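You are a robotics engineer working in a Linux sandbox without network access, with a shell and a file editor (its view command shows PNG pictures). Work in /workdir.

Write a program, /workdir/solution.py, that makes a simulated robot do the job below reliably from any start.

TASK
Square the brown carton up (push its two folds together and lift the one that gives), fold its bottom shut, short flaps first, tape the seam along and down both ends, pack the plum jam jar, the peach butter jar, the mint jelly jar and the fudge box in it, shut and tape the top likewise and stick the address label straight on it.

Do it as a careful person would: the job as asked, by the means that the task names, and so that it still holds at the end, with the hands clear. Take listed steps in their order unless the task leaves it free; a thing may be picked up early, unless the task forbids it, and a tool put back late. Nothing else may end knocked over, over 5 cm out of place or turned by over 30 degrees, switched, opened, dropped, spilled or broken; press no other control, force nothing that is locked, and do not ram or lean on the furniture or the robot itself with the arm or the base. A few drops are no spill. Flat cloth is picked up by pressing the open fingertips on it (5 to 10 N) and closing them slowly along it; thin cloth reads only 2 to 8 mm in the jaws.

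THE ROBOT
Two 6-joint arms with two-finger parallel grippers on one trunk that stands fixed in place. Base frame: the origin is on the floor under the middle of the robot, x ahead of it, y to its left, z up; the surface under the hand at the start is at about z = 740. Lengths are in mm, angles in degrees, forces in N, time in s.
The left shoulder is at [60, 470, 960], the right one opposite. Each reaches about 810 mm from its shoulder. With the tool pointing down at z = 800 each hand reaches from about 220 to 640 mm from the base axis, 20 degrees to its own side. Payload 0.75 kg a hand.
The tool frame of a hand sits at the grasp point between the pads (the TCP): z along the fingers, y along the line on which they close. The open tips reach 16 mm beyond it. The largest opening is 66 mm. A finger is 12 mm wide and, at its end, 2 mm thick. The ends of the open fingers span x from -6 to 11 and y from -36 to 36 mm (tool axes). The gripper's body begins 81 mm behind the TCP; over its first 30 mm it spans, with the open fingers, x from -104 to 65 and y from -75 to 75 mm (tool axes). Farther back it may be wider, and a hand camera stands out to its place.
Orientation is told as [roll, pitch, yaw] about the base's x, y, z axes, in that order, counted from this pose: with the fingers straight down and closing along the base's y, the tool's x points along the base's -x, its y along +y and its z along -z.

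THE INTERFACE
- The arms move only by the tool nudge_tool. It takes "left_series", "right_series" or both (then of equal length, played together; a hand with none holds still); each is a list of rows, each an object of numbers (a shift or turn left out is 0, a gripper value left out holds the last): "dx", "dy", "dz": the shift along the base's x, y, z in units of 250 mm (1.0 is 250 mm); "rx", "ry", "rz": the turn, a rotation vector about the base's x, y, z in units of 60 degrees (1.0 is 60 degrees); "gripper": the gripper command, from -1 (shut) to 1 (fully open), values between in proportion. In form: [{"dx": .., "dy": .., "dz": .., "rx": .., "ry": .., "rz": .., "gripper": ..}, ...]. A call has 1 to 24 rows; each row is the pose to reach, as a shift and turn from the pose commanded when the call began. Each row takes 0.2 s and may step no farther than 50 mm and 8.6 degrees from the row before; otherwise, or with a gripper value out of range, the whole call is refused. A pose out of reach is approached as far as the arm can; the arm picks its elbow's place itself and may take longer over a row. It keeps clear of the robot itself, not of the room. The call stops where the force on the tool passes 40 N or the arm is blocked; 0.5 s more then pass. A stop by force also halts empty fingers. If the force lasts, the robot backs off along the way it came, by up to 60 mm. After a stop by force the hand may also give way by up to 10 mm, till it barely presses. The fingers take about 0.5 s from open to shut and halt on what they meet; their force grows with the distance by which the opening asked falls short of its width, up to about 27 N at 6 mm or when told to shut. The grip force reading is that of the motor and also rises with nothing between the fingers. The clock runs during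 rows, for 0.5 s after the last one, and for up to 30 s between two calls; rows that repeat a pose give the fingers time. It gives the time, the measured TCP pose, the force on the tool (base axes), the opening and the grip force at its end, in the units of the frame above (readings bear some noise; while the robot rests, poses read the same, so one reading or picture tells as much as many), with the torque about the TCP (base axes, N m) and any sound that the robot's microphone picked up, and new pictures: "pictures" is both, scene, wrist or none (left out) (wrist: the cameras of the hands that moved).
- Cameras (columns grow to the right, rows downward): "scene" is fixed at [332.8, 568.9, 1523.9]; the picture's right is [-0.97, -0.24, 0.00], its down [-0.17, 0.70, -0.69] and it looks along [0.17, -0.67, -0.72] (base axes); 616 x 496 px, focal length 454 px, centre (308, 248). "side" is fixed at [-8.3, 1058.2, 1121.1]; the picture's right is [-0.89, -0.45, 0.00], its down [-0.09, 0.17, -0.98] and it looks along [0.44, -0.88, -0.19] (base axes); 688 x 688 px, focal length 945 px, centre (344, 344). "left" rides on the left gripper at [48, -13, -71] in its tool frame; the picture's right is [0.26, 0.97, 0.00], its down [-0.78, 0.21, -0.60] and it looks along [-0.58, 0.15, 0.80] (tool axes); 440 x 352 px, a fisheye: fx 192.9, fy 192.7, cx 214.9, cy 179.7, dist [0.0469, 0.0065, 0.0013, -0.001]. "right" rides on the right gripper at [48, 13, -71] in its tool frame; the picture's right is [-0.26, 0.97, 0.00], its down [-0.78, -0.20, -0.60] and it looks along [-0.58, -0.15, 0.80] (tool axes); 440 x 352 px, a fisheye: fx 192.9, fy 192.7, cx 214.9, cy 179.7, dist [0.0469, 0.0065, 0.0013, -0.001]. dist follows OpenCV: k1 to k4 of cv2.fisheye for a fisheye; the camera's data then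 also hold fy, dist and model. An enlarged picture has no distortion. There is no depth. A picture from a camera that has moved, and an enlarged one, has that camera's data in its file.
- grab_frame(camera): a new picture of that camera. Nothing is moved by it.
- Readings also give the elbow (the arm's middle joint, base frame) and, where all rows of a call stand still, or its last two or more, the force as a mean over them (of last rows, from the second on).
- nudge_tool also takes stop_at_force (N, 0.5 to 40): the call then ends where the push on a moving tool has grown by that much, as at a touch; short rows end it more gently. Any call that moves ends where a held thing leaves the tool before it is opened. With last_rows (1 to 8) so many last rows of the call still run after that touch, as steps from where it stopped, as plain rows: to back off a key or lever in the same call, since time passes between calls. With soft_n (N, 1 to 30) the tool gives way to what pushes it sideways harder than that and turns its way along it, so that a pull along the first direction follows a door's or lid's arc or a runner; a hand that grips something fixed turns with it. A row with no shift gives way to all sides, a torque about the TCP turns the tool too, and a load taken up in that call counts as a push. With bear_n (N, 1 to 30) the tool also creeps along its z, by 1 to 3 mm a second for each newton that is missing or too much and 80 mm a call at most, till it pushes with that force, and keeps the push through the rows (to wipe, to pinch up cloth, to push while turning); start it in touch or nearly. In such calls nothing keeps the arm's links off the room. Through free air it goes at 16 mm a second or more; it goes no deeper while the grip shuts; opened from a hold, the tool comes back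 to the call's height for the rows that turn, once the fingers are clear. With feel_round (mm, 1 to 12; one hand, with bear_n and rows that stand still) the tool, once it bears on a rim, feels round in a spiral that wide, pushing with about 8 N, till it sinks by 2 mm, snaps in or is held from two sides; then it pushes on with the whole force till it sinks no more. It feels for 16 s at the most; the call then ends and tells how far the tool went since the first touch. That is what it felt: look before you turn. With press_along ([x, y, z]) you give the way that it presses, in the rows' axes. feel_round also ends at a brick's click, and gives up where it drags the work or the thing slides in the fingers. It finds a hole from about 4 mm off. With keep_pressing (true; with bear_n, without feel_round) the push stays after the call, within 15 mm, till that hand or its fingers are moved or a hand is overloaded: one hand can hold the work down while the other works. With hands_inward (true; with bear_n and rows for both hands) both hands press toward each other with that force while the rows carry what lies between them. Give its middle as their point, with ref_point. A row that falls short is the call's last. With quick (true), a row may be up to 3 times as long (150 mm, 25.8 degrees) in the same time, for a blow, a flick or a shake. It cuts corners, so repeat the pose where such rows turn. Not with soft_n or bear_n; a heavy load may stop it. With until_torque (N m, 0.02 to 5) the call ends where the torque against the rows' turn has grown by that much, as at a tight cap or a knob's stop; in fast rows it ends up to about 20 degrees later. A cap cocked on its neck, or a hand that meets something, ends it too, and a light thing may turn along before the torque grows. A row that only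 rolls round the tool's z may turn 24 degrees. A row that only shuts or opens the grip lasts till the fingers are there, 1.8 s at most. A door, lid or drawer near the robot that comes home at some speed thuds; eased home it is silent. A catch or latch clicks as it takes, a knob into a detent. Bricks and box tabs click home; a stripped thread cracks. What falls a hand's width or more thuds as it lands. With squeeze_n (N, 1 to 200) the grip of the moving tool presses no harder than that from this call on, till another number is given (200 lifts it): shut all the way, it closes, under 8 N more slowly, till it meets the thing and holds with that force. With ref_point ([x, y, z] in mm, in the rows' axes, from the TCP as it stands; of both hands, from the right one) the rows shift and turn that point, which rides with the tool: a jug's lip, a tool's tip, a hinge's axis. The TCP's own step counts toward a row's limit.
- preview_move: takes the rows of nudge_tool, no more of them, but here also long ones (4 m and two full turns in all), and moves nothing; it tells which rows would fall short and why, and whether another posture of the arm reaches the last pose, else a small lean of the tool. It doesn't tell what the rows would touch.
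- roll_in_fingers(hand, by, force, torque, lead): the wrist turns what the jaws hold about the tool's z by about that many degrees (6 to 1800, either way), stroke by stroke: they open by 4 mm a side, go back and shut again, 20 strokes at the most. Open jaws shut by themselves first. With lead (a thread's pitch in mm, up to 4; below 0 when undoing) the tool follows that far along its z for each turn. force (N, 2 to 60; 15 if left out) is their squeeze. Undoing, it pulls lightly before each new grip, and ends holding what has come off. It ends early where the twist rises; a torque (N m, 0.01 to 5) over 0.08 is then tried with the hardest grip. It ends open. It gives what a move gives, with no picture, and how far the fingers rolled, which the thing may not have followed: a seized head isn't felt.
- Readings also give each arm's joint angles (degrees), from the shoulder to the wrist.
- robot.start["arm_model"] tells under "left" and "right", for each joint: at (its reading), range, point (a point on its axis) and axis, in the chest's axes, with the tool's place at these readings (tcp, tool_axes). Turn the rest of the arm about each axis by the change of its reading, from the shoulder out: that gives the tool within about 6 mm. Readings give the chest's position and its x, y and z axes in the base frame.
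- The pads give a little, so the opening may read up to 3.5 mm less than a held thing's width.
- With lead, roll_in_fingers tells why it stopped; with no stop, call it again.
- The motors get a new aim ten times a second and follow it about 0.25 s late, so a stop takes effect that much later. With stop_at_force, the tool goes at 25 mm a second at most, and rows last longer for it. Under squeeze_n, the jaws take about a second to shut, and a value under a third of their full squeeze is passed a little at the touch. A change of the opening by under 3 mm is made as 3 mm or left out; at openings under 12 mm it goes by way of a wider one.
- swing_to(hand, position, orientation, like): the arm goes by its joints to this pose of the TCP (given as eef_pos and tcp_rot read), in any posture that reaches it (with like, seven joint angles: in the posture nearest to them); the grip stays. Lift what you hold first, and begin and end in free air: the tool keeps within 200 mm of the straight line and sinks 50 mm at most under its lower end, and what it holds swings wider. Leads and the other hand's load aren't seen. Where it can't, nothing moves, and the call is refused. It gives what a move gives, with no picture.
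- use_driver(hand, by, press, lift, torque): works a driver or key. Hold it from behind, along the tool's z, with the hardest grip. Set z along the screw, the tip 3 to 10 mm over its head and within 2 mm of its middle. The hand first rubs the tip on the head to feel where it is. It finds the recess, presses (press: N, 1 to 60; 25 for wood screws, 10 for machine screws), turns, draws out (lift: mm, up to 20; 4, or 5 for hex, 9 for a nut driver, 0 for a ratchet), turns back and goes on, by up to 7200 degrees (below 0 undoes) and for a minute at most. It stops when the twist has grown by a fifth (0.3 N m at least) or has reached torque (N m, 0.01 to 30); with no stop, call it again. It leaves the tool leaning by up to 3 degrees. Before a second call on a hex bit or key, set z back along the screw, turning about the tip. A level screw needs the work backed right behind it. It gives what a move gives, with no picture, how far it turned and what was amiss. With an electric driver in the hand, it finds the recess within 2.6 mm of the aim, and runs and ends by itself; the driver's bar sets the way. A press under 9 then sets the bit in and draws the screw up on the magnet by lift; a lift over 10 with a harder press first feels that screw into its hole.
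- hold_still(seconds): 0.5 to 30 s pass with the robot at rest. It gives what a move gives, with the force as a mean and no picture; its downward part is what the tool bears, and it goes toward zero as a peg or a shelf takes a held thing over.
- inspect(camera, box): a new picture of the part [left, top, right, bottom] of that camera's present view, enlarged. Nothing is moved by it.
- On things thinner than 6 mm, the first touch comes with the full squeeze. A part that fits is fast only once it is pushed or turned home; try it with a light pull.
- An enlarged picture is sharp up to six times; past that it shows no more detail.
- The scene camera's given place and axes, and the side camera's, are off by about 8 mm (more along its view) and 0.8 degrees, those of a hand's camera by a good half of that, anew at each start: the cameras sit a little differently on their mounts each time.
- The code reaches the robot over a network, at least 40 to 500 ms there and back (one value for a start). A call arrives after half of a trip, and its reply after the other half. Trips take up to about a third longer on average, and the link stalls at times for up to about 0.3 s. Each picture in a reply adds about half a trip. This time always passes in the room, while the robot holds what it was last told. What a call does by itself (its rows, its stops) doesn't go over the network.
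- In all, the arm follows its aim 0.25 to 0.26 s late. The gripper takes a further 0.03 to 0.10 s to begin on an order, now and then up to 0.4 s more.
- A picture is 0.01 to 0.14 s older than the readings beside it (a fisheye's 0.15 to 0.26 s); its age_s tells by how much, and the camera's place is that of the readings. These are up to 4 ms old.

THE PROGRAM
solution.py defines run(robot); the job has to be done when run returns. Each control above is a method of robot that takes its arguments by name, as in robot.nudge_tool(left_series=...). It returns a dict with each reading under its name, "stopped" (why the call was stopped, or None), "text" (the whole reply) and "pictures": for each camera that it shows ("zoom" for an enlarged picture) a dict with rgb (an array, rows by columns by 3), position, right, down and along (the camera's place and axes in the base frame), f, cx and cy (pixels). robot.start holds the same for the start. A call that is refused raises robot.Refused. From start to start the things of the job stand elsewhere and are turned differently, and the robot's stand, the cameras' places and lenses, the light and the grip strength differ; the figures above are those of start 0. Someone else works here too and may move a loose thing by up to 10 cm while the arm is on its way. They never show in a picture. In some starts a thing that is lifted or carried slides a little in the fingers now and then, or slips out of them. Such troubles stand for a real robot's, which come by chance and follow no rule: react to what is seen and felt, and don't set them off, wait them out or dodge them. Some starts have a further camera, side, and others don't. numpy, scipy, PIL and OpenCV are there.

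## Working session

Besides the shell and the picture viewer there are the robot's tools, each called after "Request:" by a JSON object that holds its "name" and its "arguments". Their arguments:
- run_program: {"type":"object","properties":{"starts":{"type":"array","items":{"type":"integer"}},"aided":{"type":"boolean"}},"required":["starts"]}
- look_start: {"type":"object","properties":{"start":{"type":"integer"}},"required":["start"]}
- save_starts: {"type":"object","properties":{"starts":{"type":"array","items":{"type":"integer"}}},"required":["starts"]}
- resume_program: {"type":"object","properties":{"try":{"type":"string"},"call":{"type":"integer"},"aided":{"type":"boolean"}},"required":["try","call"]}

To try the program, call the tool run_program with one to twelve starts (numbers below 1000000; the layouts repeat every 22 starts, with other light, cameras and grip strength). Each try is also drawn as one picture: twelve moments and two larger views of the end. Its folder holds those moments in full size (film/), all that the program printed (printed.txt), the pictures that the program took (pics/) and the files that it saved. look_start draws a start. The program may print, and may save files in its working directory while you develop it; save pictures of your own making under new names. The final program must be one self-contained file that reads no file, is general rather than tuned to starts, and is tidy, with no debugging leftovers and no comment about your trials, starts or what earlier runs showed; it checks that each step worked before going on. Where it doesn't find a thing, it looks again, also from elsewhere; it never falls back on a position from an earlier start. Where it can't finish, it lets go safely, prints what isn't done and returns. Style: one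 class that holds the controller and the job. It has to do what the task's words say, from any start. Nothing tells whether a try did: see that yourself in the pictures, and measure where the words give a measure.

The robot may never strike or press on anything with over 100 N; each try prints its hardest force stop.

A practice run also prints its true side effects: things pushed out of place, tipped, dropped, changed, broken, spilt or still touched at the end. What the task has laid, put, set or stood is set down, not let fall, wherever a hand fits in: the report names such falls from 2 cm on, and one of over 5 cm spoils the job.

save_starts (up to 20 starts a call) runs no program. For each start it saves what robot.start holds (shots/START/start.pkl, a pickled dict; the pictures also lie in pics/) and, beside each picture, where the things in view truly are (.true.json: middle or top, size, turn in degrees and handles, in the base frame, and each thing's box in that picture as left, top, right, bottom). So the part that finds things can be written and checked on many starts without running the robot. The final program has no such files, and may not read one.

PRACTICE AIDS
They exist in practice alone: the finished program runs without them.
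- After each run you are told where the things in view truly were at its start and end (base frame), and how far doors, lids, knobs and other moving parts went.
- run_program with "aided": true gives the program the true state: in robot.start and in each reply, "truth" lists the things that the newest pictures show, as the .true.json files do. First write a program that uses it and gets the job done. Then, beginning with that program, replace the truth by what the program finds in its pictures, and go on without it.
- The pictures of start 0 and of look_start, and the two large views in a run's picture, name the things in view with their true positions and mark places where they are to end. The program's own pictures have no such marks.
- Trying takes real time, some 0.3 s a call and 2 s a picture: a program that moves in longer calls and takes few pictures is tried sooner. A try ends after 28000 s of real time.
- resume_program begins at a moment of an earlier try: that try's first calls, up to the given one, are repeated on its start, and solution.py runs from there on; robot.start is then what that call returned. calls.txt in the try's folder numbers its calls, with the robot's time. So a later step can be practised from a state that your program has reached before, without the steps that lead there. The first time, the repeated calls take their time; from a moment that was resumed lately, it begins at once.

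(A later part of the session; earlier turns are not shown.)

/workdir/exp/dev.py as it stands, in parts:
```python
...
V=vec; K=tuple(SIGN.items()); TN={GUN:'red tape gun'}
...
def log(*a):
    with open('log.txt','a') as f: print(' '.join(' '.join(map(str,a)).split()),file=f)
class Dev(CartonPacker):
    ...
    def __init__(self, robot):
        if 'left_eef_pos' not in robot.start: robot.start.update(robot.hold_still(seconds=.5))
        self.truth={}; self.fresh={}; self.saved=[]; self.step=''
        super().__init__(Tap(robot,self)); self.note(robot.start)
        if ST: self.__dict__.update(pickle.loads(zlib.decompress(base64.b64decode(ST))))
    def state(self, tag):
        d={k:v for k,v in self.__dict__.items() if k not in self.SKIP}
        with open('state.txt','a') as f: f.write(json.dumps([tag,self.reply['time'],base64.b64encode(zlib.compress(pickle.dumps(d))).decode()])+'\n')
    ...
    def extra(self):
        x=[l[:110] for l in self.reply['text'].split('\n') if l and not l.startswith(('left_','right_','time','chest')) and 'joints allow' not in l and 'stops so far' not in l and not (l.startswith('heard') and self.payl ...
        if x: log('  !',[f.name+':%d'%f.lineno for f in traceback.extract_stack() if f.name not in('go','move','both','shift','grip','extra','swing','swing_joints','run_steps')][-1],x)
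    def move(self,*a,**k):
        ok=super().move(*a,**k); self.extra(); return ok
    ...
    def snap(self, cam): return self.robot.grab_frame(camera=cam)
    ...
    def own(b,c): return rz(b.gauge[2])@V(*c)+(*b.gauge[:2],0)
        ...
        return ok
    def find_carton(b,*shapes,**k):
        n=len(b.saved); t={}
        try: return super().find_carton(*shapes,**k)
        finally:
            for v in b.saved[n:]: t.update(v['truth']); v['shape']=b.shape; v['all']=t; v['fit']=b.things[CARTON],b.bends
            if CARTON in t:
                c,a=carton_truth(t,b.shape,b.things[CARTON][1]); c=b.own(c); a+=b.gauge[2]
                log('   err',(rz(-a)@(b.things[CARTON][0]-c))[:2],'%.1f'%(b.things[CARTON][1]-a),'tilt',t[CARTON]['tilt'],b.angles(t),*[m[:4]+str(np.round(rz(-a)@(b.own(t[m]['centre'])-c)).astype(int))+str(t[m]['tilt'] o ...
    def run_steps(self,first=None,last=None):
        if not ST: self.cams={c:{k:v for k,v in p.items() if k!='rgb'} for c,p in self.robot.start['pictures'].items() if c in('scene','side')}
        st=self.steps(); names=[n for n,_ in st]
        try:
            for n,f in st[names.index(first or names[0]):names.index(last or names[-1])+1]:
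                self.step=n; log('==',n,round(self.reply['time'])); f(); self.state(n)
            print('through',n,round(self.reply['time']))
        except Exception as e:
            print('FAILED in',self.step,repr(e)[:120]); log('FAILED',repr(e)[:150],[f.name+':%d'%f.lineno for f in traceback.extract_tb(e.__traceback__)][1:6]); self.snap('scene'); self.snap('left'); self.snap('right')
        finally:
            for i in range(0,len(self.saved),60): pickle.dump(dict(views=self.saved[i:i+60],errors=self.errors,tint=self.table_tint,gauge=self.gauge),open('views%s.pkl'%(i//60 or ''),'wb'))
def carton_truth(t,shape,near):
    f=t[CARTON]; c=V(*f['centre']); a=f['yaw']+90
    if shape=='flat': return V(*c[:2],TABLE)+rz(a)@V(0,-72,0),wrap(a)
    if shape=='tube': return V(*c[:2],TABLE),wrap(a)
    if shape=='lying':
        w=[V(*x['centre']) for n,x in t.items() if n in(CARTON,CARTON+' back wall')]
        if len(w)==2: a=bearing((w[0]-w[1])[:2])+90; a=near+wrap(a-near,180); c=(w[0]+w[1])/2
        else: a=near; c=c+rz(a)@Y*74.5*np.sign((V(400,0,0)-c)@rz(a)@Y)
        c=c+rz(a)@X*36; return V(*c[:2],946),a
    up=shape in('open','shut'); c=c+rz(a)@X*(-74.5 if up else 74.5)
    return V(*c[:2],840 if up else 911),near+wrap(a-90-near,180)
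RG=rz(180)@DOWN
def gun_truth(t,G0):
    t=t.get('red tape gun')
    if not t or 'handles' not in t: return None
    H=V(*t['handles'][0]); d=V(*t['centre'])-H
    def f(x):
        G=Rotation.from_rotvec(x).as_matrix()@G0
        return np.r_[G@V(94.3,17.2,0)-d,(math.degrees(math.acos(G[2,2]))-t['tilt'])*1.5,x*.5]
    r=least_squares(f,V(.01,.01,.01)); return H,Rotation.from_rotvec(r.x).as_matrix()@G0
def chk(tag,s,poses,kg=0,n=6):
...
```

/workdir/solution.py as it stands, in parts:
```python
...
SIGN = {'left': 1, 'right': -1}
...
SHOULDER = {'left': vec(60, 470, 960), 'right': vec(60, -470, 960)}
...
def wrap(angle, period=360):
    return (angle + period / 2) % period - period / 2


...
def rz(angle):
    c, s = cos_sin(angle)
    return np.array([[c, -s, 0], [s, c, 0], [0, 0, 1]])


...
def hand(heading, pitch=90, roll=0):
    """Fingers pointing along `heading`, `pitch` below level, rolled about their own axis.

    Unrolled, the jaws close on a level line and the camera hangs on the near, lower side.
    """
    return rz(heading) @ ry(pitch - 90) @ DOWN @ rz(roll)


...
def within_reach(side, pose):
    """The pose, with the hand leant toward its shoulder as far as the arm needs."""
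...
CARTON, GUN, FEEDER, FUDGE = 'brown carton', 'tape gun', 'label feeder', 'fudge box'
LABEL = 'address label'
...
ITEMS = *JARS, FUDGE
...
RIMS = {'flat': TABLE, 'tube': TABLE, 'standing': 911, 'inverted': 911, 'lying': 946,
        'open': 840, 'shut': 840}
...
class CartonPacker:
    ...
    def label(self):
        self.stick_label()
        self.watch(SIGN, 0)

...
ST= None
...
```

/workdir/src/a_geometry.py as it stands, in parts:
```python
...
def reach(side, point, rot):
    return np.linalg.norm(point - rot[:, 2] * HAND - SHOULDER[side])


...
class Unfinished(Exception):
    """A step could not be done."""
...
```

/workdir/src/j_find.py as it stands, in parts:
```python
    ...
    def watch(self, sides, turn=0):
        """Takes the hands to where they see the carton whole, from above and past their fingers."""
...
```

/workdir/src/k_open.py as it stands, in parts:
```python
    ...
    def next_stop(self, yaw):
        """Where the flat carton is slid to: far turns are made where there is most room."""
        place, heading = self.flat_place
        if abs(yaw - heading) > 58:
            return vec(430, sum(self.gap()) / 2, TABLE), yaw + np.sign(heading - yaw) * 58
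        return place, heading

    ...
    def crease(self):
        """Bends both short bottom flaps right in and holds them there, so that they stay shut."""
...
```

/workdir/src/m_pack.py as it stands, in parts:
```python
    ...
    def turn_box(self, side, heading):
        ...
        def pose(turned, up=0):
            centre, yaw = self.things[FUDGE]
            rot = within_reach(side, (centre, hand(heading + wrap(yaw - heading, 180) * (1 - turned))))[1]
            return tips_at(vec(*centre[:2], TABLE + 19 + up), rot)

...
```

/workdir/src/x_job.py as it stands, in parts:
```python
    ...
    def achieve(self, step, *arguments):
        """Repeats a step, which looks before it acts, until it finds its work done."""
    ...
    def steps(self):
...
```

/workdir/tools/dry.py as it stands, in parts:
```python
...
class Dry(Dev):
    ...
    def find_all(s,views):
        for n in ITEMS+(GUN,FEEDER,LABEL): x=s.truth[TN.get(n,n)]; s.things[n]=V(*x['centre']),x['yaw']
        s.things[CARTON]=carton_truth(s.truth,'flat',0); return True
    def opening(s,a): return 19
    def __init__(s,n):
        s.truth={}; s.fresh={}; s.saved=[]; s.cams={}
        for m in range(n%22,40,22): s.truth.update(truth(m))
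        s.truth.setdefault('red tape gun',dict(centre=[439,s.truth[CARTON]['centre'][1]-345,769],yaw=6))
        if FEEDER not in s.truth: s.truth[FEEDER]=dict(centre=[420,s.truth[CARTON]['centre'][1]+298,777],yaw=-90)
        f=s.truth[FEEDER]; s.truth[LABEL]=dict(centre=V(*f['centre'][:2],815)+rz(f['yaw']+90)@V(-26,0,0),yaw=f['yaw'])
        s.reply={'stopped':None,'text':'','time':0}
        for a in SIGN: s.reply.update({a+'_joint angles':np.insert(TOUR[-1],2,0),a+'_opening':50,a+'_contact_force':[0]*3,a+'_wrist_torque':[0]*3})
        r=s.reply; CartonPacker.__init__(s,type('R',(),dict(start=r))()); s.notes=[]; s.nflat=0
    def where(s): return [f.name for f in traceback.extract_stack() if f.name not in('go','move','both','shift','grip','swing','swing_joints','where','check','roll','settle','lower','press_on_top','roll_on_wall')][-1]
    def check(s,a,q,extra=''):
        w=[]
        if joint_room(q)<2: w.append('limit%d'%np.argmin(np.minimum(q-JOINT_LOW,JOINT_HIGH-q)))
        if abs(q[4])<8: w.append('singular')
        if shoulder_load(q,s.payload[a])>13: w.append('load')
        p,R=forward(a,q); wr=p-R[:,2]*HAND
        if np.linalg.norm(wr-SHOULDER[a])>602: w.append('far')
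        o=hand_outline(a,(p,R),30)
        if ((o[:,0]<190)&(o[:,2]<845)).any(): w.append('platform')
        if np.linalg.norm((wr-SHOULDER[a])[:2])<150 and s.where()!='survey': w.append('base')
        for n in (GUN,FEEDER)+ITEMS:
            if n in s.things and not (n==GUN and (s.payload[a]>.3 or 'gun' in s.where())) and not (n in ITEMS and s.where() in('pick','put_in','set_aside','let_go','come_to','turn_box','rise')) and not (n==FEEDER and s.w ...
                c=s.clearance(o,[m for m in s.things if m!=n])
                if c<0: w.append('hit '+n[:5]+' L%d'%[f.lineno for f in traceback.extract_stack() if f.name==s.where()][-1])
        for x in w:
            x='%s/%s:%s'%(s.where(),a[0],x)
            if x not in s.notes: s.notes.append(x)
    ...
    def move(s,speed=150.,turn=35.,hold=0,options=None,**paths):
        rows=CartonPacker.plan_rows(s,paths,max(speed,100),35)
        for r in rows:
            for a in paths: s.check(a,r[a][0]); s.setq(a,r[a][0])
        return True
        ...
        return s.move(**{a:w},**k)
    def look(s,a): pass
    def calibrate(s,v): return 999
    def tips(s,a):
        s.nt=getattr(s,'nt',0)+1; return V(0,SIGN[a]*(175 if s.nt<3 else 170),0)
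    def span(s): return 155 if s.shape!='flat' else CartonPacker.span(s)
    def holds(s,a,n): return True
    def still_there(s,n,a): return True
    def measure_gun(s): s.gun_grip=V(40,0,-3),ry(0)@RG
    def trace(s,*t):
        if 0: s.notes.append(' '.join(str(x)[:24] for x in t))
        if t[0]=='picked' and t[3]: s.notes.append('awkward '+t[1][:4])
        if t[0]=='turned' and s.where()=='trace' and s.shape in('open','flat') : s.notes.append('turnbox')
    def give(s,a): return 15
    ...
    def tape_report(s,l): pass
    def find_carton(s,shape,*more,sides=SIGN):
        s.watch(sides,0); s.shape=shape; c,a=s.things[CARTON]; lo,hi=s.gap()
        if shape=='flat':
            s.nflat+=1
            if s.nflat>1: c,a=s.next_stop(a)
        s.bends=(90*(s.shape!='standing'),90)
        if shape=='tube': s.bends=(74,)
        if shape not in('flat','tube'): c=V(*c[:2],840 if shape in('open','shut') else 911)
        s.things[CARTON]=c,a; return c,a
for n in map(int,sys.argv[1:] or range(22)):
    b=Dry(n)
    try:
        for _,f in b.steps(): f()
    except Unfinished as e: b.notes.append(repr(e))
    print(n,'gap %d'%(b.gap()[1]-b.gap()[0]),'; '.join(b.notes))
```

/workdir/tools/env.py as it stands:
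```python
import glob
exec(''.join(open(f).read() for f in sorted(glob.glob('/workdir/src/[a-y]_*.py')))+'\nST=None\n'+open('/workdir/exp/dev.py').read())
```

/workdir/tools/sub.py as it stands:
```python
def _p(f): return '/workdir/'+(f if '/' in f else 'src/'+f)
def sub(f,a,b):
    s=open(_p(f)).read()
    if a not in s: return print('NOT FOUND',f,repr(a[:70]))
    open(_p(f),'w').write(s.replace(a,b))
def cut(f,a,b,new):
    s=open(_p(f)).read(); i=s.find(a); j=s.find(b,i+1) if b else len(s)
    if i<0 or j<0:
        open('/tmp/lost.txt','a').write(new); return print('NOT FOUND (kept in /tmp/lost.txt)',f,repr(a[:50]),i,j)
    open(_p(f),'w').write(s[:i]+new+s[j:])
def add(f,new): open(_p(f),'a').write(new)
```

```bash
cd /workdir; cat > /tmp/ed.py <<'E'
exec(open('/workdir/tools/sub.py').read())
f='exp/dev.py'
sub(f,"        if ST: self.__dict__.update(pickle.loads(zlib.decompress(base64.b64decode(ST))))","        if ST: self.__dict__.update(pickle.loads(zlib.decompress(base64.b64decode(ST)))); self.seen_at=None")
cut(f,"    def move(self,*a,**k):","    def trace(","""    def call(self,*a,**k):
        super().call(*a,**k); self.extra()
""")
sub(f,"'swing_joints','run_steps')","'swing_joints','run_steps','call','carry','lower','rise','let_go','roll')")
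cut(f,"    def find_carton(b,","def carton_truth(","""    def find_carton(b,*shapes,**k):
        n=len(b.saved); t={}
        try: return super().find_carton(*shapes,**k)
        finally:
            for v in b.saved[n:]: t.update(v['truth']); v['shape']=b.shape; v['shapes']=shapes; v['all']=t; v['fit']=b.things[CARTON],b.bends
            if CARTON in t:
                sh,x=truth_of(b,b.saved[-1]); c=V(*x[:2],RIMS[sh]); a=x[2]
                log('   err',(rz(-a)@(b.things[CARTON][0]-c))[:2],'%.1f'%(b.things[CARTON][1]-a),'true',x[3:].round(),*[m[:4]+str(np.round(rz(-a)@(b.own(t[m]['centre'])-c)).astype(int))+str(t[m]['tilt'] or '') for m in ITEMS+(LABEL,) if m in t and np.linalg.norm(V(*t[m]['centre'])-c)<130])
    TAGS='survey lane open stand short bottom tip1 tip2 plum peach mint fudge top label'.split()
    def run_steps(self,first=None,last=None):
        if not ST: self.cams={c:{k:v for k,v in p.items() if k!='rgb'} for c,p in self.robot.start['pictures'].items() if c in('scene','side')}
        st=list(zip(self.TAGS,self.steps())); names=self.TAGS
        try:
            for n,f in st[names.index(first or names[0]):names.index(last or names[-1])+1]:
                self.step=n; log('==',n,round(self.reply['time'])); self.achieve(*f[1:]); self.state(n)
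            print('through',n,round(self.reply['time'])); log('== THROUGH',round(self.reply['time']))
        except Exception as e:
            print('FAILED in',self.step,repr(e)[:120]); log('FAILED',repr(e)[:150],[f.name+':%d'%f.lineno for f in traceback.extract_tb(e.__traceback__)][1:7]); self.snap('scene'); self.snap('left'); self.snap('right')
        finally:
            for i in range(0,len(self.saved),60): pickle.dump(dict(views=self.saved[i:i+60],errors=self.errors,tint=self.table_tint,gauge=self.gauge),open('views%s.pkl'%(i//60 or ''),'wb'))
    def recover(self):
        self.snap('scene'); super().recover()
def truth_of(b,v):
    t=v['all']; sh=v['shape']; (c0,a0),_=v['fit']
    if CARTON not in t: return None
    c,a=carton_truth(t,sh,a0); c=Dev.own(b,c); a+=b.gauge[2]
    w=[x['now'] if 'back' not in n else 180-x['now'] for n,x in t.items() if n.endswith('wall')]
    if sh=='tube': return sh,V(*c[:2],a,90-w[0] if w else np.nan)
    if sh in('flat','lying'): return sh,V(*c[:2],a)
    f=rz(-a)@(Dev.own(b,t[CARTON]['centre'])-c); skew=0
    if w:
        skew=(90-w[0])*(-1 if sh=='upright' else 1); c=c-rz(a)@X*f[1]*math.sin(math.radians(skew))
    bends=np.full(4,np.nan)
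    for n,x in t.items():
        if n.endswith('bottom flap' if sh=='inverted' else 'top flap'):
            p=rz(-a)@(Dev.own(b,x['centre'])-c)
            bends[(0 if p[1]>0 else 1) if 'front' in n or 'back' in n else (2 if p[0]<0 else 3)]=x['now']
    return sh,np.r_[c[:2],a,skew,bends]
""")
sub(f,"up=shape in('open','shut')","up=shape=='upright'")
f='tools/dry.py'
cut(f,"    def opening(s,a)","    def __init__","    def opening(s,a): return 3\n")
sub(f,"s.things[CARTON]=carton_truth(s.truth,'flat',0); return True","s.things[CARTON]=carton_truth(s.truth,'flat',0); return 1")
sub(f,"'press_on_top','roll_on_wall')","'press_on_top','roll_on_wall','carry','carry_over','set_down','rise','let_go','tour')")
sub(f,"('pick','put_in','set_aside','let_go','come_to','turn_box','rise'))","('pick','put_in','set_aside','come_to','turn_box') and (n in s.packed or n==s.cur))")
sub(f,"    def look(s,a): pass\n","""    def look(s,a): pass
    cur=None
    def pick(s,n): s.cur=n; return Dev.pick(s,n)
    def call(s,*a,**k): pass
    def locate(s,*a): s.nst=getattr(s,'nst',0)+1; return s.nst>1,V(0,0,0),0
    def recover(s): raise Unfinished('mishap')
""")
sub(f,"type('R',(),dict(start=r))()","type('R',(),dict(start=r,Refused=KeyError,hold_still=0))()")
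sub(f,"        if 0: s.notes","        if 'MISHAP' in t[0]: s.notes.append(str(t))\n        if 0: s.notes")
sub(f,"if t[0]=='turned' and s.where()=='trace' and s.shape in('open','flat') : s.notes.append('turnbox')","if t[0]=='turned' and s.shape in('upright','flat') : s.notes.append('turnbox')")
sub(f,"s.notes.append('awkward '+t[1][:4])","s.notes.append('awkward%d '%t[3]+t[1][:4])")
cut(f,"    def find_carton(s,","for n in map","""    def crease(s): Dev.crease(s); s.ph=1
    def hold_seam(s): s.ph=2; Dev.hold_seam(s)
    def bend_over(s,b): Dev.bend_over(s,b); s.opened=1
    ph=0; opened=0
    def find_carton(s,*shapes,sides=SIGN):
        s.watch(sides,0); c,a=s.things[CARTON]; shape=s.shape if s.shape in shapes else shapes[0]
        if shape=='tube' and not s.opened: s.skew=88; return c,a
        s.shape=shape; s.skew=10*(shape=='tube')
        if shape=='flat':
            s.nflat+=1
            if s.nflat>1: c,a=s.next_stop(a)
        if shape=='lying': s.ph=0
        s.bends=[(0,0,0,0),(0,0,90,90),(90,90,90,90)][s.ph]
        s.things[CARTON]=V(*c[:2],RIMS[shape]),a; return s.things[CARTON]
""")
sub(f,"for _,f in b.steps(): f()","for f in b.steps(): b.achieve(*f[1:])")
sub(f,"""        if np.linalg.norm((wr-SHOULDER[a])[:2])<150""","""        if wr[0]<200 and wr[2]<925 and s.where()!='survey': w.append('body')
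        if np.linalg.norm((wr-SHOULDER[a])[:2])<150""")
E
python3 /tmp/ed.py; (python3 tools/dry.py 0 1 2 3 4 5 6 7 8 9 10 > /tmp/o1 2>&1 & python3 tools/dry.py 11 12 13 14 15 16 17 18 19 20 21 > /tmp/o2 2>&1; wait); cat /tmp/o1 /tmp/o2 | cut -c1-330
```

```text
0 gap 415 widen_gap/r:hit tape  L1689; stand_up/l:body; stand_up/r:body; via:turn_cart; via:shut_bott; via:tip_over; via:tip_over; tip_over/r:body; via:watch; via:tip_over; via:tip_over; via:watch; awkward8 peac; via:fold_long
1 gap 518 stand_up/l:body; stand_up/r:body; via:turn_cart; via:shut_bott; via:tip_over; via:tip_over; tip_over/r:body; via:watch; via:tip_over; via:tip_over; via:watch; via:fold_long
2 gap 518 stand_up/l:body; stand_up/r:body; via:turn_cart; via:shut_bott; via:come_to; via:tip_over; via:tip_over; tip_over/r:body; via:watch; via:tip_over; via:tip_over; via:watch; turnbox; via:fold_long
3 gap 527 stand_up/l:body; stand_up/r:body; via:turn_cart; via:shut_bott; via:come_to; via:watch; via:tip_over; via:tip_over; tip_over/r:body; via:watch; via:tip_over; via:tip_over; via:watch; via:fold_long; take_label/l:platform
4 gap 524 stand_up/l:body; stand_up/r:body; via:turn_cart; via:shut_bott; via:tip_over; via:tip_over; tip_over/r:body; via:watch; via:tip_over; via:tip_over; via:watch; via:fold_long; stick_label/l:hit label L1872
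5 gap 518 stand_up/l:body; stand_up/r:body; via:turn_cart; via:shut_bott; via:come_to; via:watch; via:tip_over; via:tip_over; tip_over/r:body; via:watch; via:tip_over; via:tip_over; via:watch; via:fold_long
6 gap 518 stand_up/l:body; stand_up/r:body; via:turn_cart; via:shut_bott; via:come_to; via:watch; via:tip_over; via:tip_over; tip_over/r:body; via:watch; via:tip_over; via:tip_over; via:watch; awkward-28 plum; turnbox; via:fold_long
7 gap 518 stand_up/l:body; stand_up/r:body; via:turn_cart; via:shut_bott; via:tip_over; via:tip_over; tip_over/r:body; via:watch; via:tip_over; via:tip_over; via:watch; via:fold_long
8 gap 452 widen_gap/r:hit tape  L1689; stand_up/l:body; stand_up/r:body; via:turn_cart; via:shut_bott; via:tip_over; via:tip_over; tip_over/r:body; via:watch; via:tip_over; via:tip_over; via:watch; awkward8 fudg; via:fold_long
9 gap 488 stand_up/l:body; stand_up/r:body; via:turn_cart; via:shut_bott; via:tip_over; via:tip_over; tip_over/r:body; via:watch; via:tip_over; via:tip_over; via:watch; awkward8 fudg; via:fold_long
10 gap 517 stand_up/l:body; stand_up/r:body; via:turn_cart; via:shut_bott; via:come_to; via:watch; via:tip_over; via:tip_over; tip_over/r:body; via:watch; via:tip_over; via:tip_over; via:watch; awkward8 mint; via:fold_long
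11 gap 422 widen_gap/r:hit tape  L1689; stand_up/l:body; stand_up/r:body; via:turn_cart; via:shut_bott; via:tip_over; via:tip_over; tip_over/r:body; via:watch; via:tip_over; via:tip_over; via:watch; turnbox; via:fold_long; tape_seam/l:hit label L1779; stick_label/l:hit label L1872
12 gap 543 awkward8 plum; stand_up/l:body; stand_up/r:body; via:turn_cart; via:shut_bott; via:tip_over; via:tip_over; tip_over/r:body; via:watch; via:tip_over; via:tip_over; via:watch; awkward8 peac; awkward8 mint; via:fold_long
13 gap 518 stand_up/l:body; stand_up/r:body; via:turn_cart; via:shut_bott; via:come_to; via:watch; via:tip_over; via:tip_over; tip_over/r:body; via:watch; via:tip_over; via:tip_over; via:watch; via:fold_long
14 gap 427 widen_gap/r:hit tape  L1689; line_up_flat/l:hit label L1085; stand_up/l:body; stand_up/r:body; via:turn_cart; via:shut_bott; via:tip_over; via:tip_over; tip_over/r:body; via:watch; via:tip_over; via:tip_over; via:watch; via:fold_long; tape_seam/l:hit label L1779
15 gap 526 stand_up/l:body; stand_up/r:body; via:turn_cart; via:shut_bott; via:tip_over; via:tip_over; tip_over/r:body; via:watch; via:tip_over; via:tip_over; via:watch; awkward8 peac; via:fold_long; tape_seam/l:hit label L1779
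16 gap 570 stand_up/l:body; stand_up/r:body; via:turn_cart; via:shut_bott; via:tip_over; via:tip_over; tip_over/r:body; via:watch; via:tip_over; via:tip_over; via:watch; via:fold_long
17 gap 513 stand_up/l:body; stand_up/r:body; via:turn_cart; via:shut_bott; via:tip_over; via:tip_over; tip_over/r:body; via:watch; via:tip_over; via:tip_over; via:watch; via:fold_long; stick_label/l:hit label L1872
18 gap 462 stand_up/l:body; stand_up/r:body; via:turn_cart; via:shut_bott; via:tip_over; via:tip_over; tip_over/r:body; via:watch; via:tip_over; via:tip_over; via:watch; via:watch; via:fold_long; tape_seam/l:hit label L1779
19 gap 493 stand_up/l:body; stand_up/r:body; via:turn_cart; via:shut_bott; via:come_to; via:watch; via:tip_over; via:tip_over; tip_over/r:body; via:watch; via:tip_over; via:tip_over; via:watch; come_to/r:limit5; turn_box/r:limit5; turnbox; via:fold_long
20 gap 428 widen_gap/r:hit tape  L1689; stand_up/l:body; stand_up/r:body; via:turn_cart; via:shut_bott; via:tip_over; via:tip_over; tip_over/r:body; via:watch; via:tip_over; via:tip_over; via:watch; awkward16 mint; via:fold_long
21 gap 518 stand_up/l:body; stand_up/r:body; via:turn_cart; via:shut_bott; via:come_to; via:watch; via:tip_over; via:tip_over; tip_over/r:body; via:watch; via:tip_over; via:tip_over; via:watch; awkward8 plum; turnbox; via:fold_long
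```

```bash
cd /workdir; cat > /tmp/ed.py <<'E'
exec(open('/workdir/tools/sub.py').read())
sub('m_pack.py','''            rot = within_reach(side, (centre, hand(heading + wrap(yaw - heading, 180) * (1 - turned))))[1]
''','''            turn = wrap(heading - yaw, 180)
            rot = within_reach(side, (centre, hand(wrap(yaw + turn / 2, 180) + turn * (turned - .5))))[1]
''')
f='tools/dry.py'
sub(f,"w.append('hit '+n[:5]+' L%d'%[f.lineno for f in traceback.extract_stack() if f.name==s.where()][-1])","k=(s.where(),n[:5],[f.lineno for f in traceback.extract_stack() if f.name==s.where()][-1]); s.hits[k]=min(s.hits.get(k,0),round(c))")
sub(f,"s.notes=[]; s.nflat=0","s.notes=[]; s.nflat=0; s.hits={}")
sub(f,"'; '.join(b.notes))","'; '.join(x for x in b.notes if not x.startswith(('via','stand_up/l:body','stand_up/r:body','tip_over/r:body'))),{k:v for k,v in b.hits.items() if k[0]!='widen_gap'})")
E
python3 /tmp/ed.py; (python3 tools/dry.py 4 11 14 15 > /tmp/o1 2>&1 & python3 tools/dry.py 17 18 19 > /tmp/o2 2>&1; wait); cat /tmp/o1 /tmp/o2 | cut -c1-330; ./mk Dev; for l in 1086 1780 1873; do sed -n "$((l-1)),$((l))p" solution.py; done
```

```text
4 gap 524  {('stick_label', 'label', 1873): -1}
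11 gap 422 turnbox {('tape_seam', 'label', 1780): 0, ('stick_label', 'label', 1873): -1}
14 gap 427  {('line_up_flat', 'label', 1085): -4, ('tape_seam', 'label', 1780): 0}
15 gap 526 awkward8 peac {('tape_seam', 'label', 1780): 0}
17 gap 513  {('stick_label', 'label', 1873): -1}
18 gap 462  {('tape_seam', 'label', 1780): -3}
19 gap 493 turnbox {}
            self.both(lambda k: [spot(k, 0, 1)], speed=40)
            self.both(lambda k: [spot(k, t, 1) for t in (.25, .5, .75, 1)], speed=50)
        begun = self.laid()
        self.go('left', self.shifted('left', Z * 55), self.at(-20, 50, 40, HOLDING),
        self.grip('left', 14)
        self.shift('left', -40 * self.goal('left')[1][:, 2], speed=30)
```

```bash
cd /workdir
cat > st <<'E'
#!/usr/bin/env python3
# usage: ./st run  -> one compact line per start
import sys,glob,re
for d in sorted(glob.glob('/workdir/runs/%03d_start*'%int(sys.argv[1])),key=lambda d:int(d.split('start')[1])):
    s=int(d.split('start')[1]); o=[]; step=''
    try: L=open(d+'/log.txt').read().split('\n')
    except FileNotFoundError: print(s,'no log'); continue
    n={}
    for l in L:
        if l.startswith('== '): step=l.split()[1]; t=l.split()[-1]
        elif 'MISHAP' in l: o.append(step+':'+l[9:75])
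        elif l.startswith('FAILED'): o.append(step+':'+l[:190])
        elif l.startswith('! blocked'): o.append(step+':blocked')
        elif 'thud' in l: o.append(step+':thud')
        elif 'out of reach' in l: o.append(step+':reach@'+l.split()[1].split(':')[0])
        elif l.startswith(('! taped','! stuck')): o.append(l[2:40] if 'taped' in l or float(l.split()[2])>.4 else '')
        elif l.startswith(('gave','creased','! searched','dragged')): k=l.strip('! ').split()[0]; n[k]=n.get(k,0)+1
    print(s,'L%d'%(s%22),step,t,' '.join('%s%d'%(k[:2],v) for k,v in n.items()),'|','; '.join(x for x in o if x))
E
chmod +x st; ./mk Dev
```

```text
(no output)
```

Request:
{"name": "run_program", "arguments": {"starts": [50,52,56,62], "aided": true}}

```text
start 50: the program ran to its end; ended at 1481 s after 1179 calls; force stops 0; side effects: none; picture: runs/084_start50/film.png
truly, at the start (base frame, mm): brown carton middle [415.0, 132.0, 742.0], turned -90.0 degrees; plum jam jar middle [279.0, 447.0, 773.0], turned -25.0 degrees; brown carton inside top [373.0, 132.0, 816.0], turned -90.0 degrees; peach butter jar middle [630.0, 157.0, 773.0], turned 79.0 degrees; mint jelly jar middle [593.0, -56.0, 773.0], turned 69.0 degrees; fudge box middle [501.0, -423.0, 760.0], turned -166.0 degrees; address label middle [365.0, 430.0, 815.0], turned -90.0 degrees; brown carton left bottom flap middle [334.0, 160.0, 748.0], turned to 0.0 degrees (shut 90.0, open 0.0); brown carton left wall middle [415.0, 160.0, 748.0], turned to 2.0 degrees (shut 90.0, open 0.0); label feeder middle [391.0, 430.0, 777.0], turned -90.0 degrees; brown carton front bottom flap middle [330.0, 132.0, 742.0], turned to 0.0 degrees (shut 90.0, open 0.0); brown carton left top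 flap middle [496.0, 160.0, 748.0], turned to 0.0 degrees (shut 90.0, open 0.0); brown carton front top flap middle [500.0, 132.0, 742.0], turned to 0.0 degrees (shut 90.0, open 0.0); brown carton back bottom flap middle [330.0, -12.0, 751.0], turned to 0.0 degrees (shut 90.0, open 0.0); brown carton back wall middle [415.0, -12.0, 751.0], turned to 178.0 degrees (shut 90.0, open 0.0); brown carton right bottom flap middle [334.0, -40.0, 744.0], turned to -0.0 degrees (shut 90.0, open 0.0)
truly, at the end (base frame, mm): brown carton middle [375.0, -76.0, 790.0], turned 157.0 degrees; plum jam jar middle [279.0, 447.0, 773.0], turned -25.0 degrees; brown carton inside top [404.0, -7.0, 748.0], turned 157.0 degrees; peach butter jar middle [603.0, 387.0, 773.0], turned 66.0 degrees; mint jelly jar middle [619.0, -363.0, 773.0], turned 54.0 degrees; fudge box middle [501.0, -423.0, 760.0], turned -166.0 degrees; address label middle [365.0, 430.0, 815.0], turned -90.0 degrees; leaflet middle [819.0, 100.0, 873.0], turned -90.0 degrees; brown carton front top flap middle [375.0, -76.0, 875.0], turned to -0.2 degrees (shut 90.0, open 0.0); brown carton left top flap middle [496.0, -47.0, 871.0], turned to 0.2 degrees (shut 90.0, open 0.0); brown carton right top flap middle [309.0, 33.0, 871.0], turned to -0.0 degrees (shut 90.0, open 0.0); brown carton back top flap middle [430.0, 61.0, 875.0], turned to 1.2 degrees (shut 90.0, open 0.0); red tape gun middle [436.0, -211.0, 769.0], turned 8.0 degrees; label feeder middle [391.0, 430.0, 777.0], turned -90.0 degrees; brown carton back wall middle [431.0, 62.0, 790.0], turned to 91.2 degrees (shut 90.0, open 0.0); brown carton left wall middle [496.0, -47.0, 790.0], turned to 88.8 degrees (shut 90.0, open 0.0)
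truly, parts that move: brown carton left bottom flap turns from 90 (shut) to 0 (open) degrees: 0 at the start, -1.1 to 172 on the way, 106.4 at the end; brown carton left wall turns from 90 (shut) to 0 (open) degrees: 2 at the start, 2 to 135 on the way, 88.8 at the end; brown carton front bottom flap turns from 90 (shut) to 0 (open) degrees: 0 at the start, 0 to 91.3 on the way, 91.1 at the end; brown carton left top flap turns from 90 (shut) to 0 (open) degrees: 0 at the start, 0 to 0.2 on the way, 0.2 at the end; brown carton front top flap turns from 90 (shut) to 0 (open) degrees: 0 at the start, -0.2 to 2.6 on the way, -0.2 at the end; brown carton back bottom flap turns from 90 (shut) to 0 (open) degrees: 0 at the start, -0.4 to 90.9 on the way, 90.8 at the end; brown carton back wall turns from 90 (shut) to 0 (open) degrees: 178 at the start, 45 to 178 on the way, 91.2 at the end; brown carton right bottom flap turns from 90 (shut) to 0 (open) degrees: -0 at the start, -0.7 to 167.3 on the way, 100 at the end
FAILED in plum Unfinished('the plum jam jar could not be got at')

start 52: the program ran to its end; ended at 985 s after 604 calls; force stops 0; side effects: none; picture: runs/084_start52/film.png
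truly, at the start (base frame, mm): brown carton middle [386.0, 99.0, 742.0], turned -85.0 degrees; plum jam jar middle [620.0, -123.0, 773.0], turned -42.0 degrees; brown carton inside top [344.0, 95.0, 816.0], turned -85.0 degrees; peach butter jar middle [642.0, 270.0, 773.0], turned 167.0 degrees; mint jelly jar middle [545.0, -446.0, 773.0], turned 100.0 degrees; fudge box middle [741.0, -407.0, 760.0], turned -13.0 degrees; address label middle [432.0, 367.0, 815.0], turned -122.0 degrees; brown carton left wall middle [383.0, 126.0, 748.0], turned to 2.0 degrees (shut 90.0, open 0.0); brown carton left bottom flap middle [302.0, 119.0, 748.0], turned to 0.0 degrees (shut 90.0, open 0.0); brown carton left top flap middle [464.0, 133.0, 748.0], turned to 0.0 degrees (shut 90.0, open 0.0); label feeder middle [454.0, 354.0, 777.0], turned -122.0 degrees; brown carton front bottom flap middle [301.0, 91.0, 742.0], turned to 0.0 degrees (shut 90.0, open 0.0); brown carton front top flap middle [470.0, 106.0, 742.0], turned to 0.0 degrees (shut 90.0, open 0.0); brown carton back wall middle [399.0, -46.0, 751.0], turned to 178.0 degrees (shut 90.0, open 0.0); brown carton back bottom flap middle [314.0, -53.0, 751.0], turned to 0.0 degrees (shut 90.0, open 0.0); brown carton back top flap middle [483.0, -38.0, 751.0], turned to 0.0 degrees (shut 90.0, open 0.0)
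truly, at the end (base frame, mm): brown carton middle [375.0, -75.0, 790.0], turned 156.0 degrees; plum jam jar middle [363.0, 57.0, 780.0], turned 36.0 degrees; brown carton inside top [405.0, -7.0, 748.0], turned 156.0 degrees; peach butter jar middle [334.0, -16.0, 780.0], turned 26.0 degrees; mint jelly jar middle [485.0, -1.0, 780.0], turned 93.0 degrees; fudge box middle [415.0, 13.0, 763.0], turned 66.0 degrees; address label middle [414.0, 22.0, 840.0], turned -113.0 degrees; brown carton front top flap middle [390.0, -41.0, 838.0], turned to 90.2 degrees (shut 90.0, open 0.0); brown carton back top flap middle [416.0, 29.0, 838.0], turned to 89.6 degrees (shut 90.0, open 0.0); brown carton right top flap middle [344.0, 20.0, 834.0], turned to 89.8 degrees (shut 90.0, open 0.0); brown carton left top flap middle [462.0, -33.0, 834.0], turned to 89.8 degrees (shut 90.0, open 0.0); brown carton back wall middle [431.0, 63.0, 790.0], turned to 91.6 degrees (shut 90.0, open 0.0); brown carton right wall middle [310.0, 34.0, 790.0], turned to 88.4 degrees (shut 90.0, open 0.0); brown carton front bottom flap middle [390.0, -41.0, 742.0], turned to 90.0 degrees (shut 90.0, open 0.0); label feeder middle [454.0, 354.0, 777.0], turned -122.0 degrees; brown carton left wall middle [497.0, -47.0, 790.0], turned to 88.4 degrees (shut 90.0, open 0.0)
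truly, parts that move: brown carton left wall turns from 90 (shut) to 0 (open) degrees: 2 at the start, 2 to 135 on the way, 88.4 at the end; brown carton left bottom flap turns from 90 (shut) to 0 (open) degrees: 0 at the start, -0.5 to 163.4 on the way, 89.7 at the end; brown carton left top flap turns from 90 (shut) to 0 (open) degrees: 0 at the start, 0 to 95.1 on the way, 89.8 at the end; brown carton front bottom flap turns from 90 (shut) to 0 (open) degrees: 0 at the start, 0 to 90.7 on the way, 90 at the end; brown carton front top flap turns from 90 (shut) to 0 (open) degrees: 0 at the start, -0.3 to 90.4 on the way, 90.2 at the end; brown carton back wall turns from 90 (shut) to 0 (open) degrees: 178 at the start, 45 to 178 on the way, 91.6 at the end; brown carton back bottom flap turns from 90 (shut) to 0 (open) degrees: 0 at the start, -0.1 to 90.1 on the way, 90 at the end; brown carton back top flap turns from 90 (shut) to 0 (open) degrees: 0 at the start, -0.9 to 90.5 on the way, 89.6 at the end
FAILED in label Unfinished('the carton was not found as it should be')

start 56: the program ran to its end; ended at 1063 s after 682 calls; force stops 0; side effects: none; picture: runs/084_start56/film.png
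truly, at the start (base frame, mm): brown carton middle [443.0, 7.0, 742.0], turned -71.0 degrees; plum jam jar middle [650.0, -94.0, 773.0], turned -150.0 degrees; brown carton inside top [404.0, -7.0, 816.0], turned -71.0 degrees; peach butter jar middle [694.0, 172.0, 773.0], turned -123.0 degrees; mint jelly jar middle [748.0, -460.0, 773.0], turned -147.0 degrees; fudge box middle [527.0, -538.0, 760.0], turned -96.0 degrees; address label middle [458.0, 337.0, 815.0], turned -96.0 degrees; brown carton left bottom flap middle [358.0, 6.0, 748.0], turned to 0.0 degrees (shut 90.0, open 0.0); brown carton left wall middle [434.0, 33.0, 748.0], turned to 2.0 degrees (shut 90.0, open 0.0); brown carton front bottom flap middle [363.0, -21.0, 742.0], turned to 0.0 degrees (shut 90.0, open 0.0); brown carton back bottom flap middle [412.0, -158.0, 751.0], turned to 0.0 degrees (shut 90.0, open 0.0); brown carton left top flap middle [511.0, 60.0, 748.0], turned to 0.0 degrees (shut 90.0, open 0.0); brown carton front top flap middle [524.0, 36.0, 742.0], turned to 0.0 degrees (shut 90.0, open 0.0); label feeder middle [484.0, 335.0, 777.0], turned -96.0 degrees; brown carton back wall middle [492.0, -129.0, 751.0], turned to 178.0 degrees (shut 90.0, open 0.0); red tape gun middle [489.0, -363.0, 769.0], turned 6.0 degrees
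truly, at the end (base frame, mm): brown carton middle [391.0, -81.0, 790.0], turned 155.0 degrees; plum jam jar middle [380.0, 51.0, 780.0], turned -38.0 degrees; brown carton inside top [422.0, -13.0, 748.0], turned 155.0 degrees; peach butter jar middle [346.0, -22.0, 780.0], turned 98.0 degrees; mint jelly jar middle [500.0, -4.0, 780.0], turned -93.0 degrees; fudge box middle [432.0, 8.0, 763.0], turned -115.0 degrees; address label middle [435.0, 13.0, 840.0], turned -115.0 degrees; brown carton front top flap middle [407.0, -47.0, 838.0], turned to 90.2 degrees (shut 90.0, open 0.0); brown carton back top flap middle [435.0, 22.0, 838.0], turned to 90.0 degrees (shut 90.0, open 0.0); brown carton right top flap middle [362.0, 15.0, 834.0], turned to 89.8 degrees (shut 90.0, open 0.0); brown carton left top flap middle [480.0, -40.0, 834.0], turned to 89.8 degrees (shut 90.0, open 0.0); brown carton back wall middle [451.0, 56.0, 790.0], turned to 91.1 degrees (shut 90.0, open 0.0); brown carton right wall middle [328.0, 30.0, 790.0], turned to 88.9 degrees (shut 90.0, open 0.0); brown carton front bottom flap middle [407.0, -47.0, 742.0], turned to 90.0 degrees (shut 90.0, open 0.0); label feeder middle [484.0, 335.0, 777.0], turned -96.0 degrees; brown carton left wall middle [514.0, -55.0, 790.0], turned to 88.9 degrees (shut 90.0, open 0.0)
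truly, parts that move: brown carton left bottom flap turns from 90 (shut) to 0 (open) degrees: 0 at the start, 0 to 161.9 on the way, 89.7 at the end; brown carton left wall turns from 90 (shut) to 0 (open) degrees: 2 at the start, 2 to 135 on the way, 88.9 at the end; brown carton front bottom flap turns from 90 (shut) to 0 (open) degrees: 0 at the start, 0 to 91 on the way, 90 at the end; brown carton back bottom flap turns from 90 (shut) to 0 (open) degrees: 0 at the start, -0.2 to 90.7 on the way, 90 at the end; brown carton left top flap turns from 90 (shut) to 0 (open) degrees: 0 at the start, 0 to 92.7 on the way, 89.8 at the end; brown carton front top flap turns from 90 (shut) to 0 (open) degrees: 0 at the start, -0.2 to 90.3 on the way, 90.2 at the end; brown carton back wall turns from 90 (shut) to 0 (open) degrees: 178 at the start, 45 to 178 on the way, 91.1 at the end; brown carton back top flap turns from 90 (shut) to 0 (open) degrees: 0 at the start, -2.2 to 90.5 on the way, 90 at the end
FAILED in label Unfinished('the carton was not found as it should be')

start 62: the program ran to its end; ended at 982 s after 652 calls; force stops 0; side effects: none; picture: runs/084_start62/film.png
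truly, at the start (base frame, mm): brown carton middle [369.0, -97.0, 742.0], turned -62.0 degrees; plum jam jar middle [616.0, -104.0, 773.0], turned -114.0 degrees; brown carton inside top [332.0, -117.0, 816.0], turned -62.0 degrees; peach butter jar middle [512.0, 355.0, 773.0], turned 9.0 degrees; mint jelly jar middle [433.0, -595.0, 773.0], turned 84.0 degrees; fudge box middle [649.0, -278.0, 760.0], turned 35.0 degrees; address label middle [453.0, 209.0, 815.0], turned -119.0 degrees; red tape gun middle [439.0, -413.0, 769.0], turned 6.0 degrees; brown carton back wall middle [438.0, -225.0, 751.0], turned to 178.0 degrees (shut 90.0, open 0.0); brown carton back bottom flap middle [363.0, -265.0, 751.0], turned to 0.0 degrees (shut 90.0, open 0.0); label feeder middle [476.0, 196.0, 777.0], turned -119.0 degrees; brown carton back top flap middle [513.0, -185.0, 751.0], turned to 0.0 degrees (shut 90.0, open 0.0); brown carton left top flap middle [428.0, -35.0, 748.0], turned to 0.0 degrees (shut 90.0, open 0.0); brown carton left wall middle [356.0, -73.0, 748.0], turned to 2.0 degrees (shut 90.0, open 0.0); brown carton front top flap middle [444.0, -57.0, 742.0], turned to 0.0 degrees (shut 90.0, open 0.0); brown carton left bottom flap middle [285.0, -111.0, 748.0], turned to 0.0 degrees (shut 90.0, open 0.0)
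truly, at the end (base frame, mm): brown carton middle [385.0, -109.0, 790.0], turned 158.0 degrees; plum jam jar middle [372.0, 23.0, 780.0], turned -69.0 degrees; brown carton inside top [413.0, -40.0, 748.0], turned 158.0 degrees; peach butter jar middle [349.0, -58.0, 780.0], turned -99.0 degrees; mint jelly jar middle [494.0, -31.0, 780.0], turned 85.0 degrees; fudge box middle [426.0, -19.0, 763.0], turned 68.0 degrees; address label middle [424.0, -12.0, 840.0], turned -112.0 degrees; brown carton front top flap middle [399.0, -75.0, 838.0], turned to 90.2 degrees (shut 90.0, open 0.0); brown carton right top flap middle [353.0, -16.0, 834.0], turned to 89.8 degrees (shut 90.0, open 0.0); brown carton back top flap middle [427.0, -6.0, 838.0], turned to 90.0 degrees (shut 90.0, open 0.0); brown carton left top flap middle [473.0, -65.0, 834.0], turned to 89.8 degrees (shut 90.0, open 0.0); brown carton back wall middle [441.0, 29.0, 790.0], turned to 90.1 degrees (shut 90.0, open 0.0); brown carton right wall middle [319.0, -2.0, 790.0], turned to 89.9 degrees (shut 90.0, open 0.0); label feeder middle [473.0, 209.0, 777.0], turned -128.0 degrees; brown carton front bottom flap middle [399.0, -75.0, 742.0], turned to 90.0 degrees (shut 90.0, open 0.0); brown carton left wall middle [508.0, -78.0, 790.0], turned to 89.9 degrees (shut 90.0, open 0.0)
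truly, parts that move: brown carton back wall turns from 90 (shut) to 0 (open) degrees: 178 at the start, 45 to 178 on the way, 90.1 at the end; brown carton back bottom flap turns from 90 (shut) to 0 (open) degrees: 0 at the start, -0.2 to 90.4 on the way, 90 at the end; brown carton back top flap turns from 90 (shut) to 0 (open) degrees: 0 at the start, -0.4 to 90.6 on the way, 90 at the end; brown carton left top flap turns from 90 (shut) to 0 (open) degrees: 0 at the start, 0 to 94.5 on the way, 89.8 at the end; brown carton left wall turns from 90 (shut) to 0 (open) degrees: 2 at the start, 2 to 135 on the way, 89.9 at the end; brown carton front top flap turns from 90 (shut) to 0 (open) degrees: 0 at the start, 0 to 90.3 on the way, 90.2 at the end; brown carton left bottom flap turns from 90 (shut) to 0 (open) degrees: 0 at the start, 0 to 165.3 on the way, 89.7 at the end; brown carton front bottom flap turns from 90 (shut) to 0 (open) degrees: 0 at the start, 0 to 90.9 on the way, 90 at the end
FAILED in label Unfinished('the carton was not found as it should be')
```

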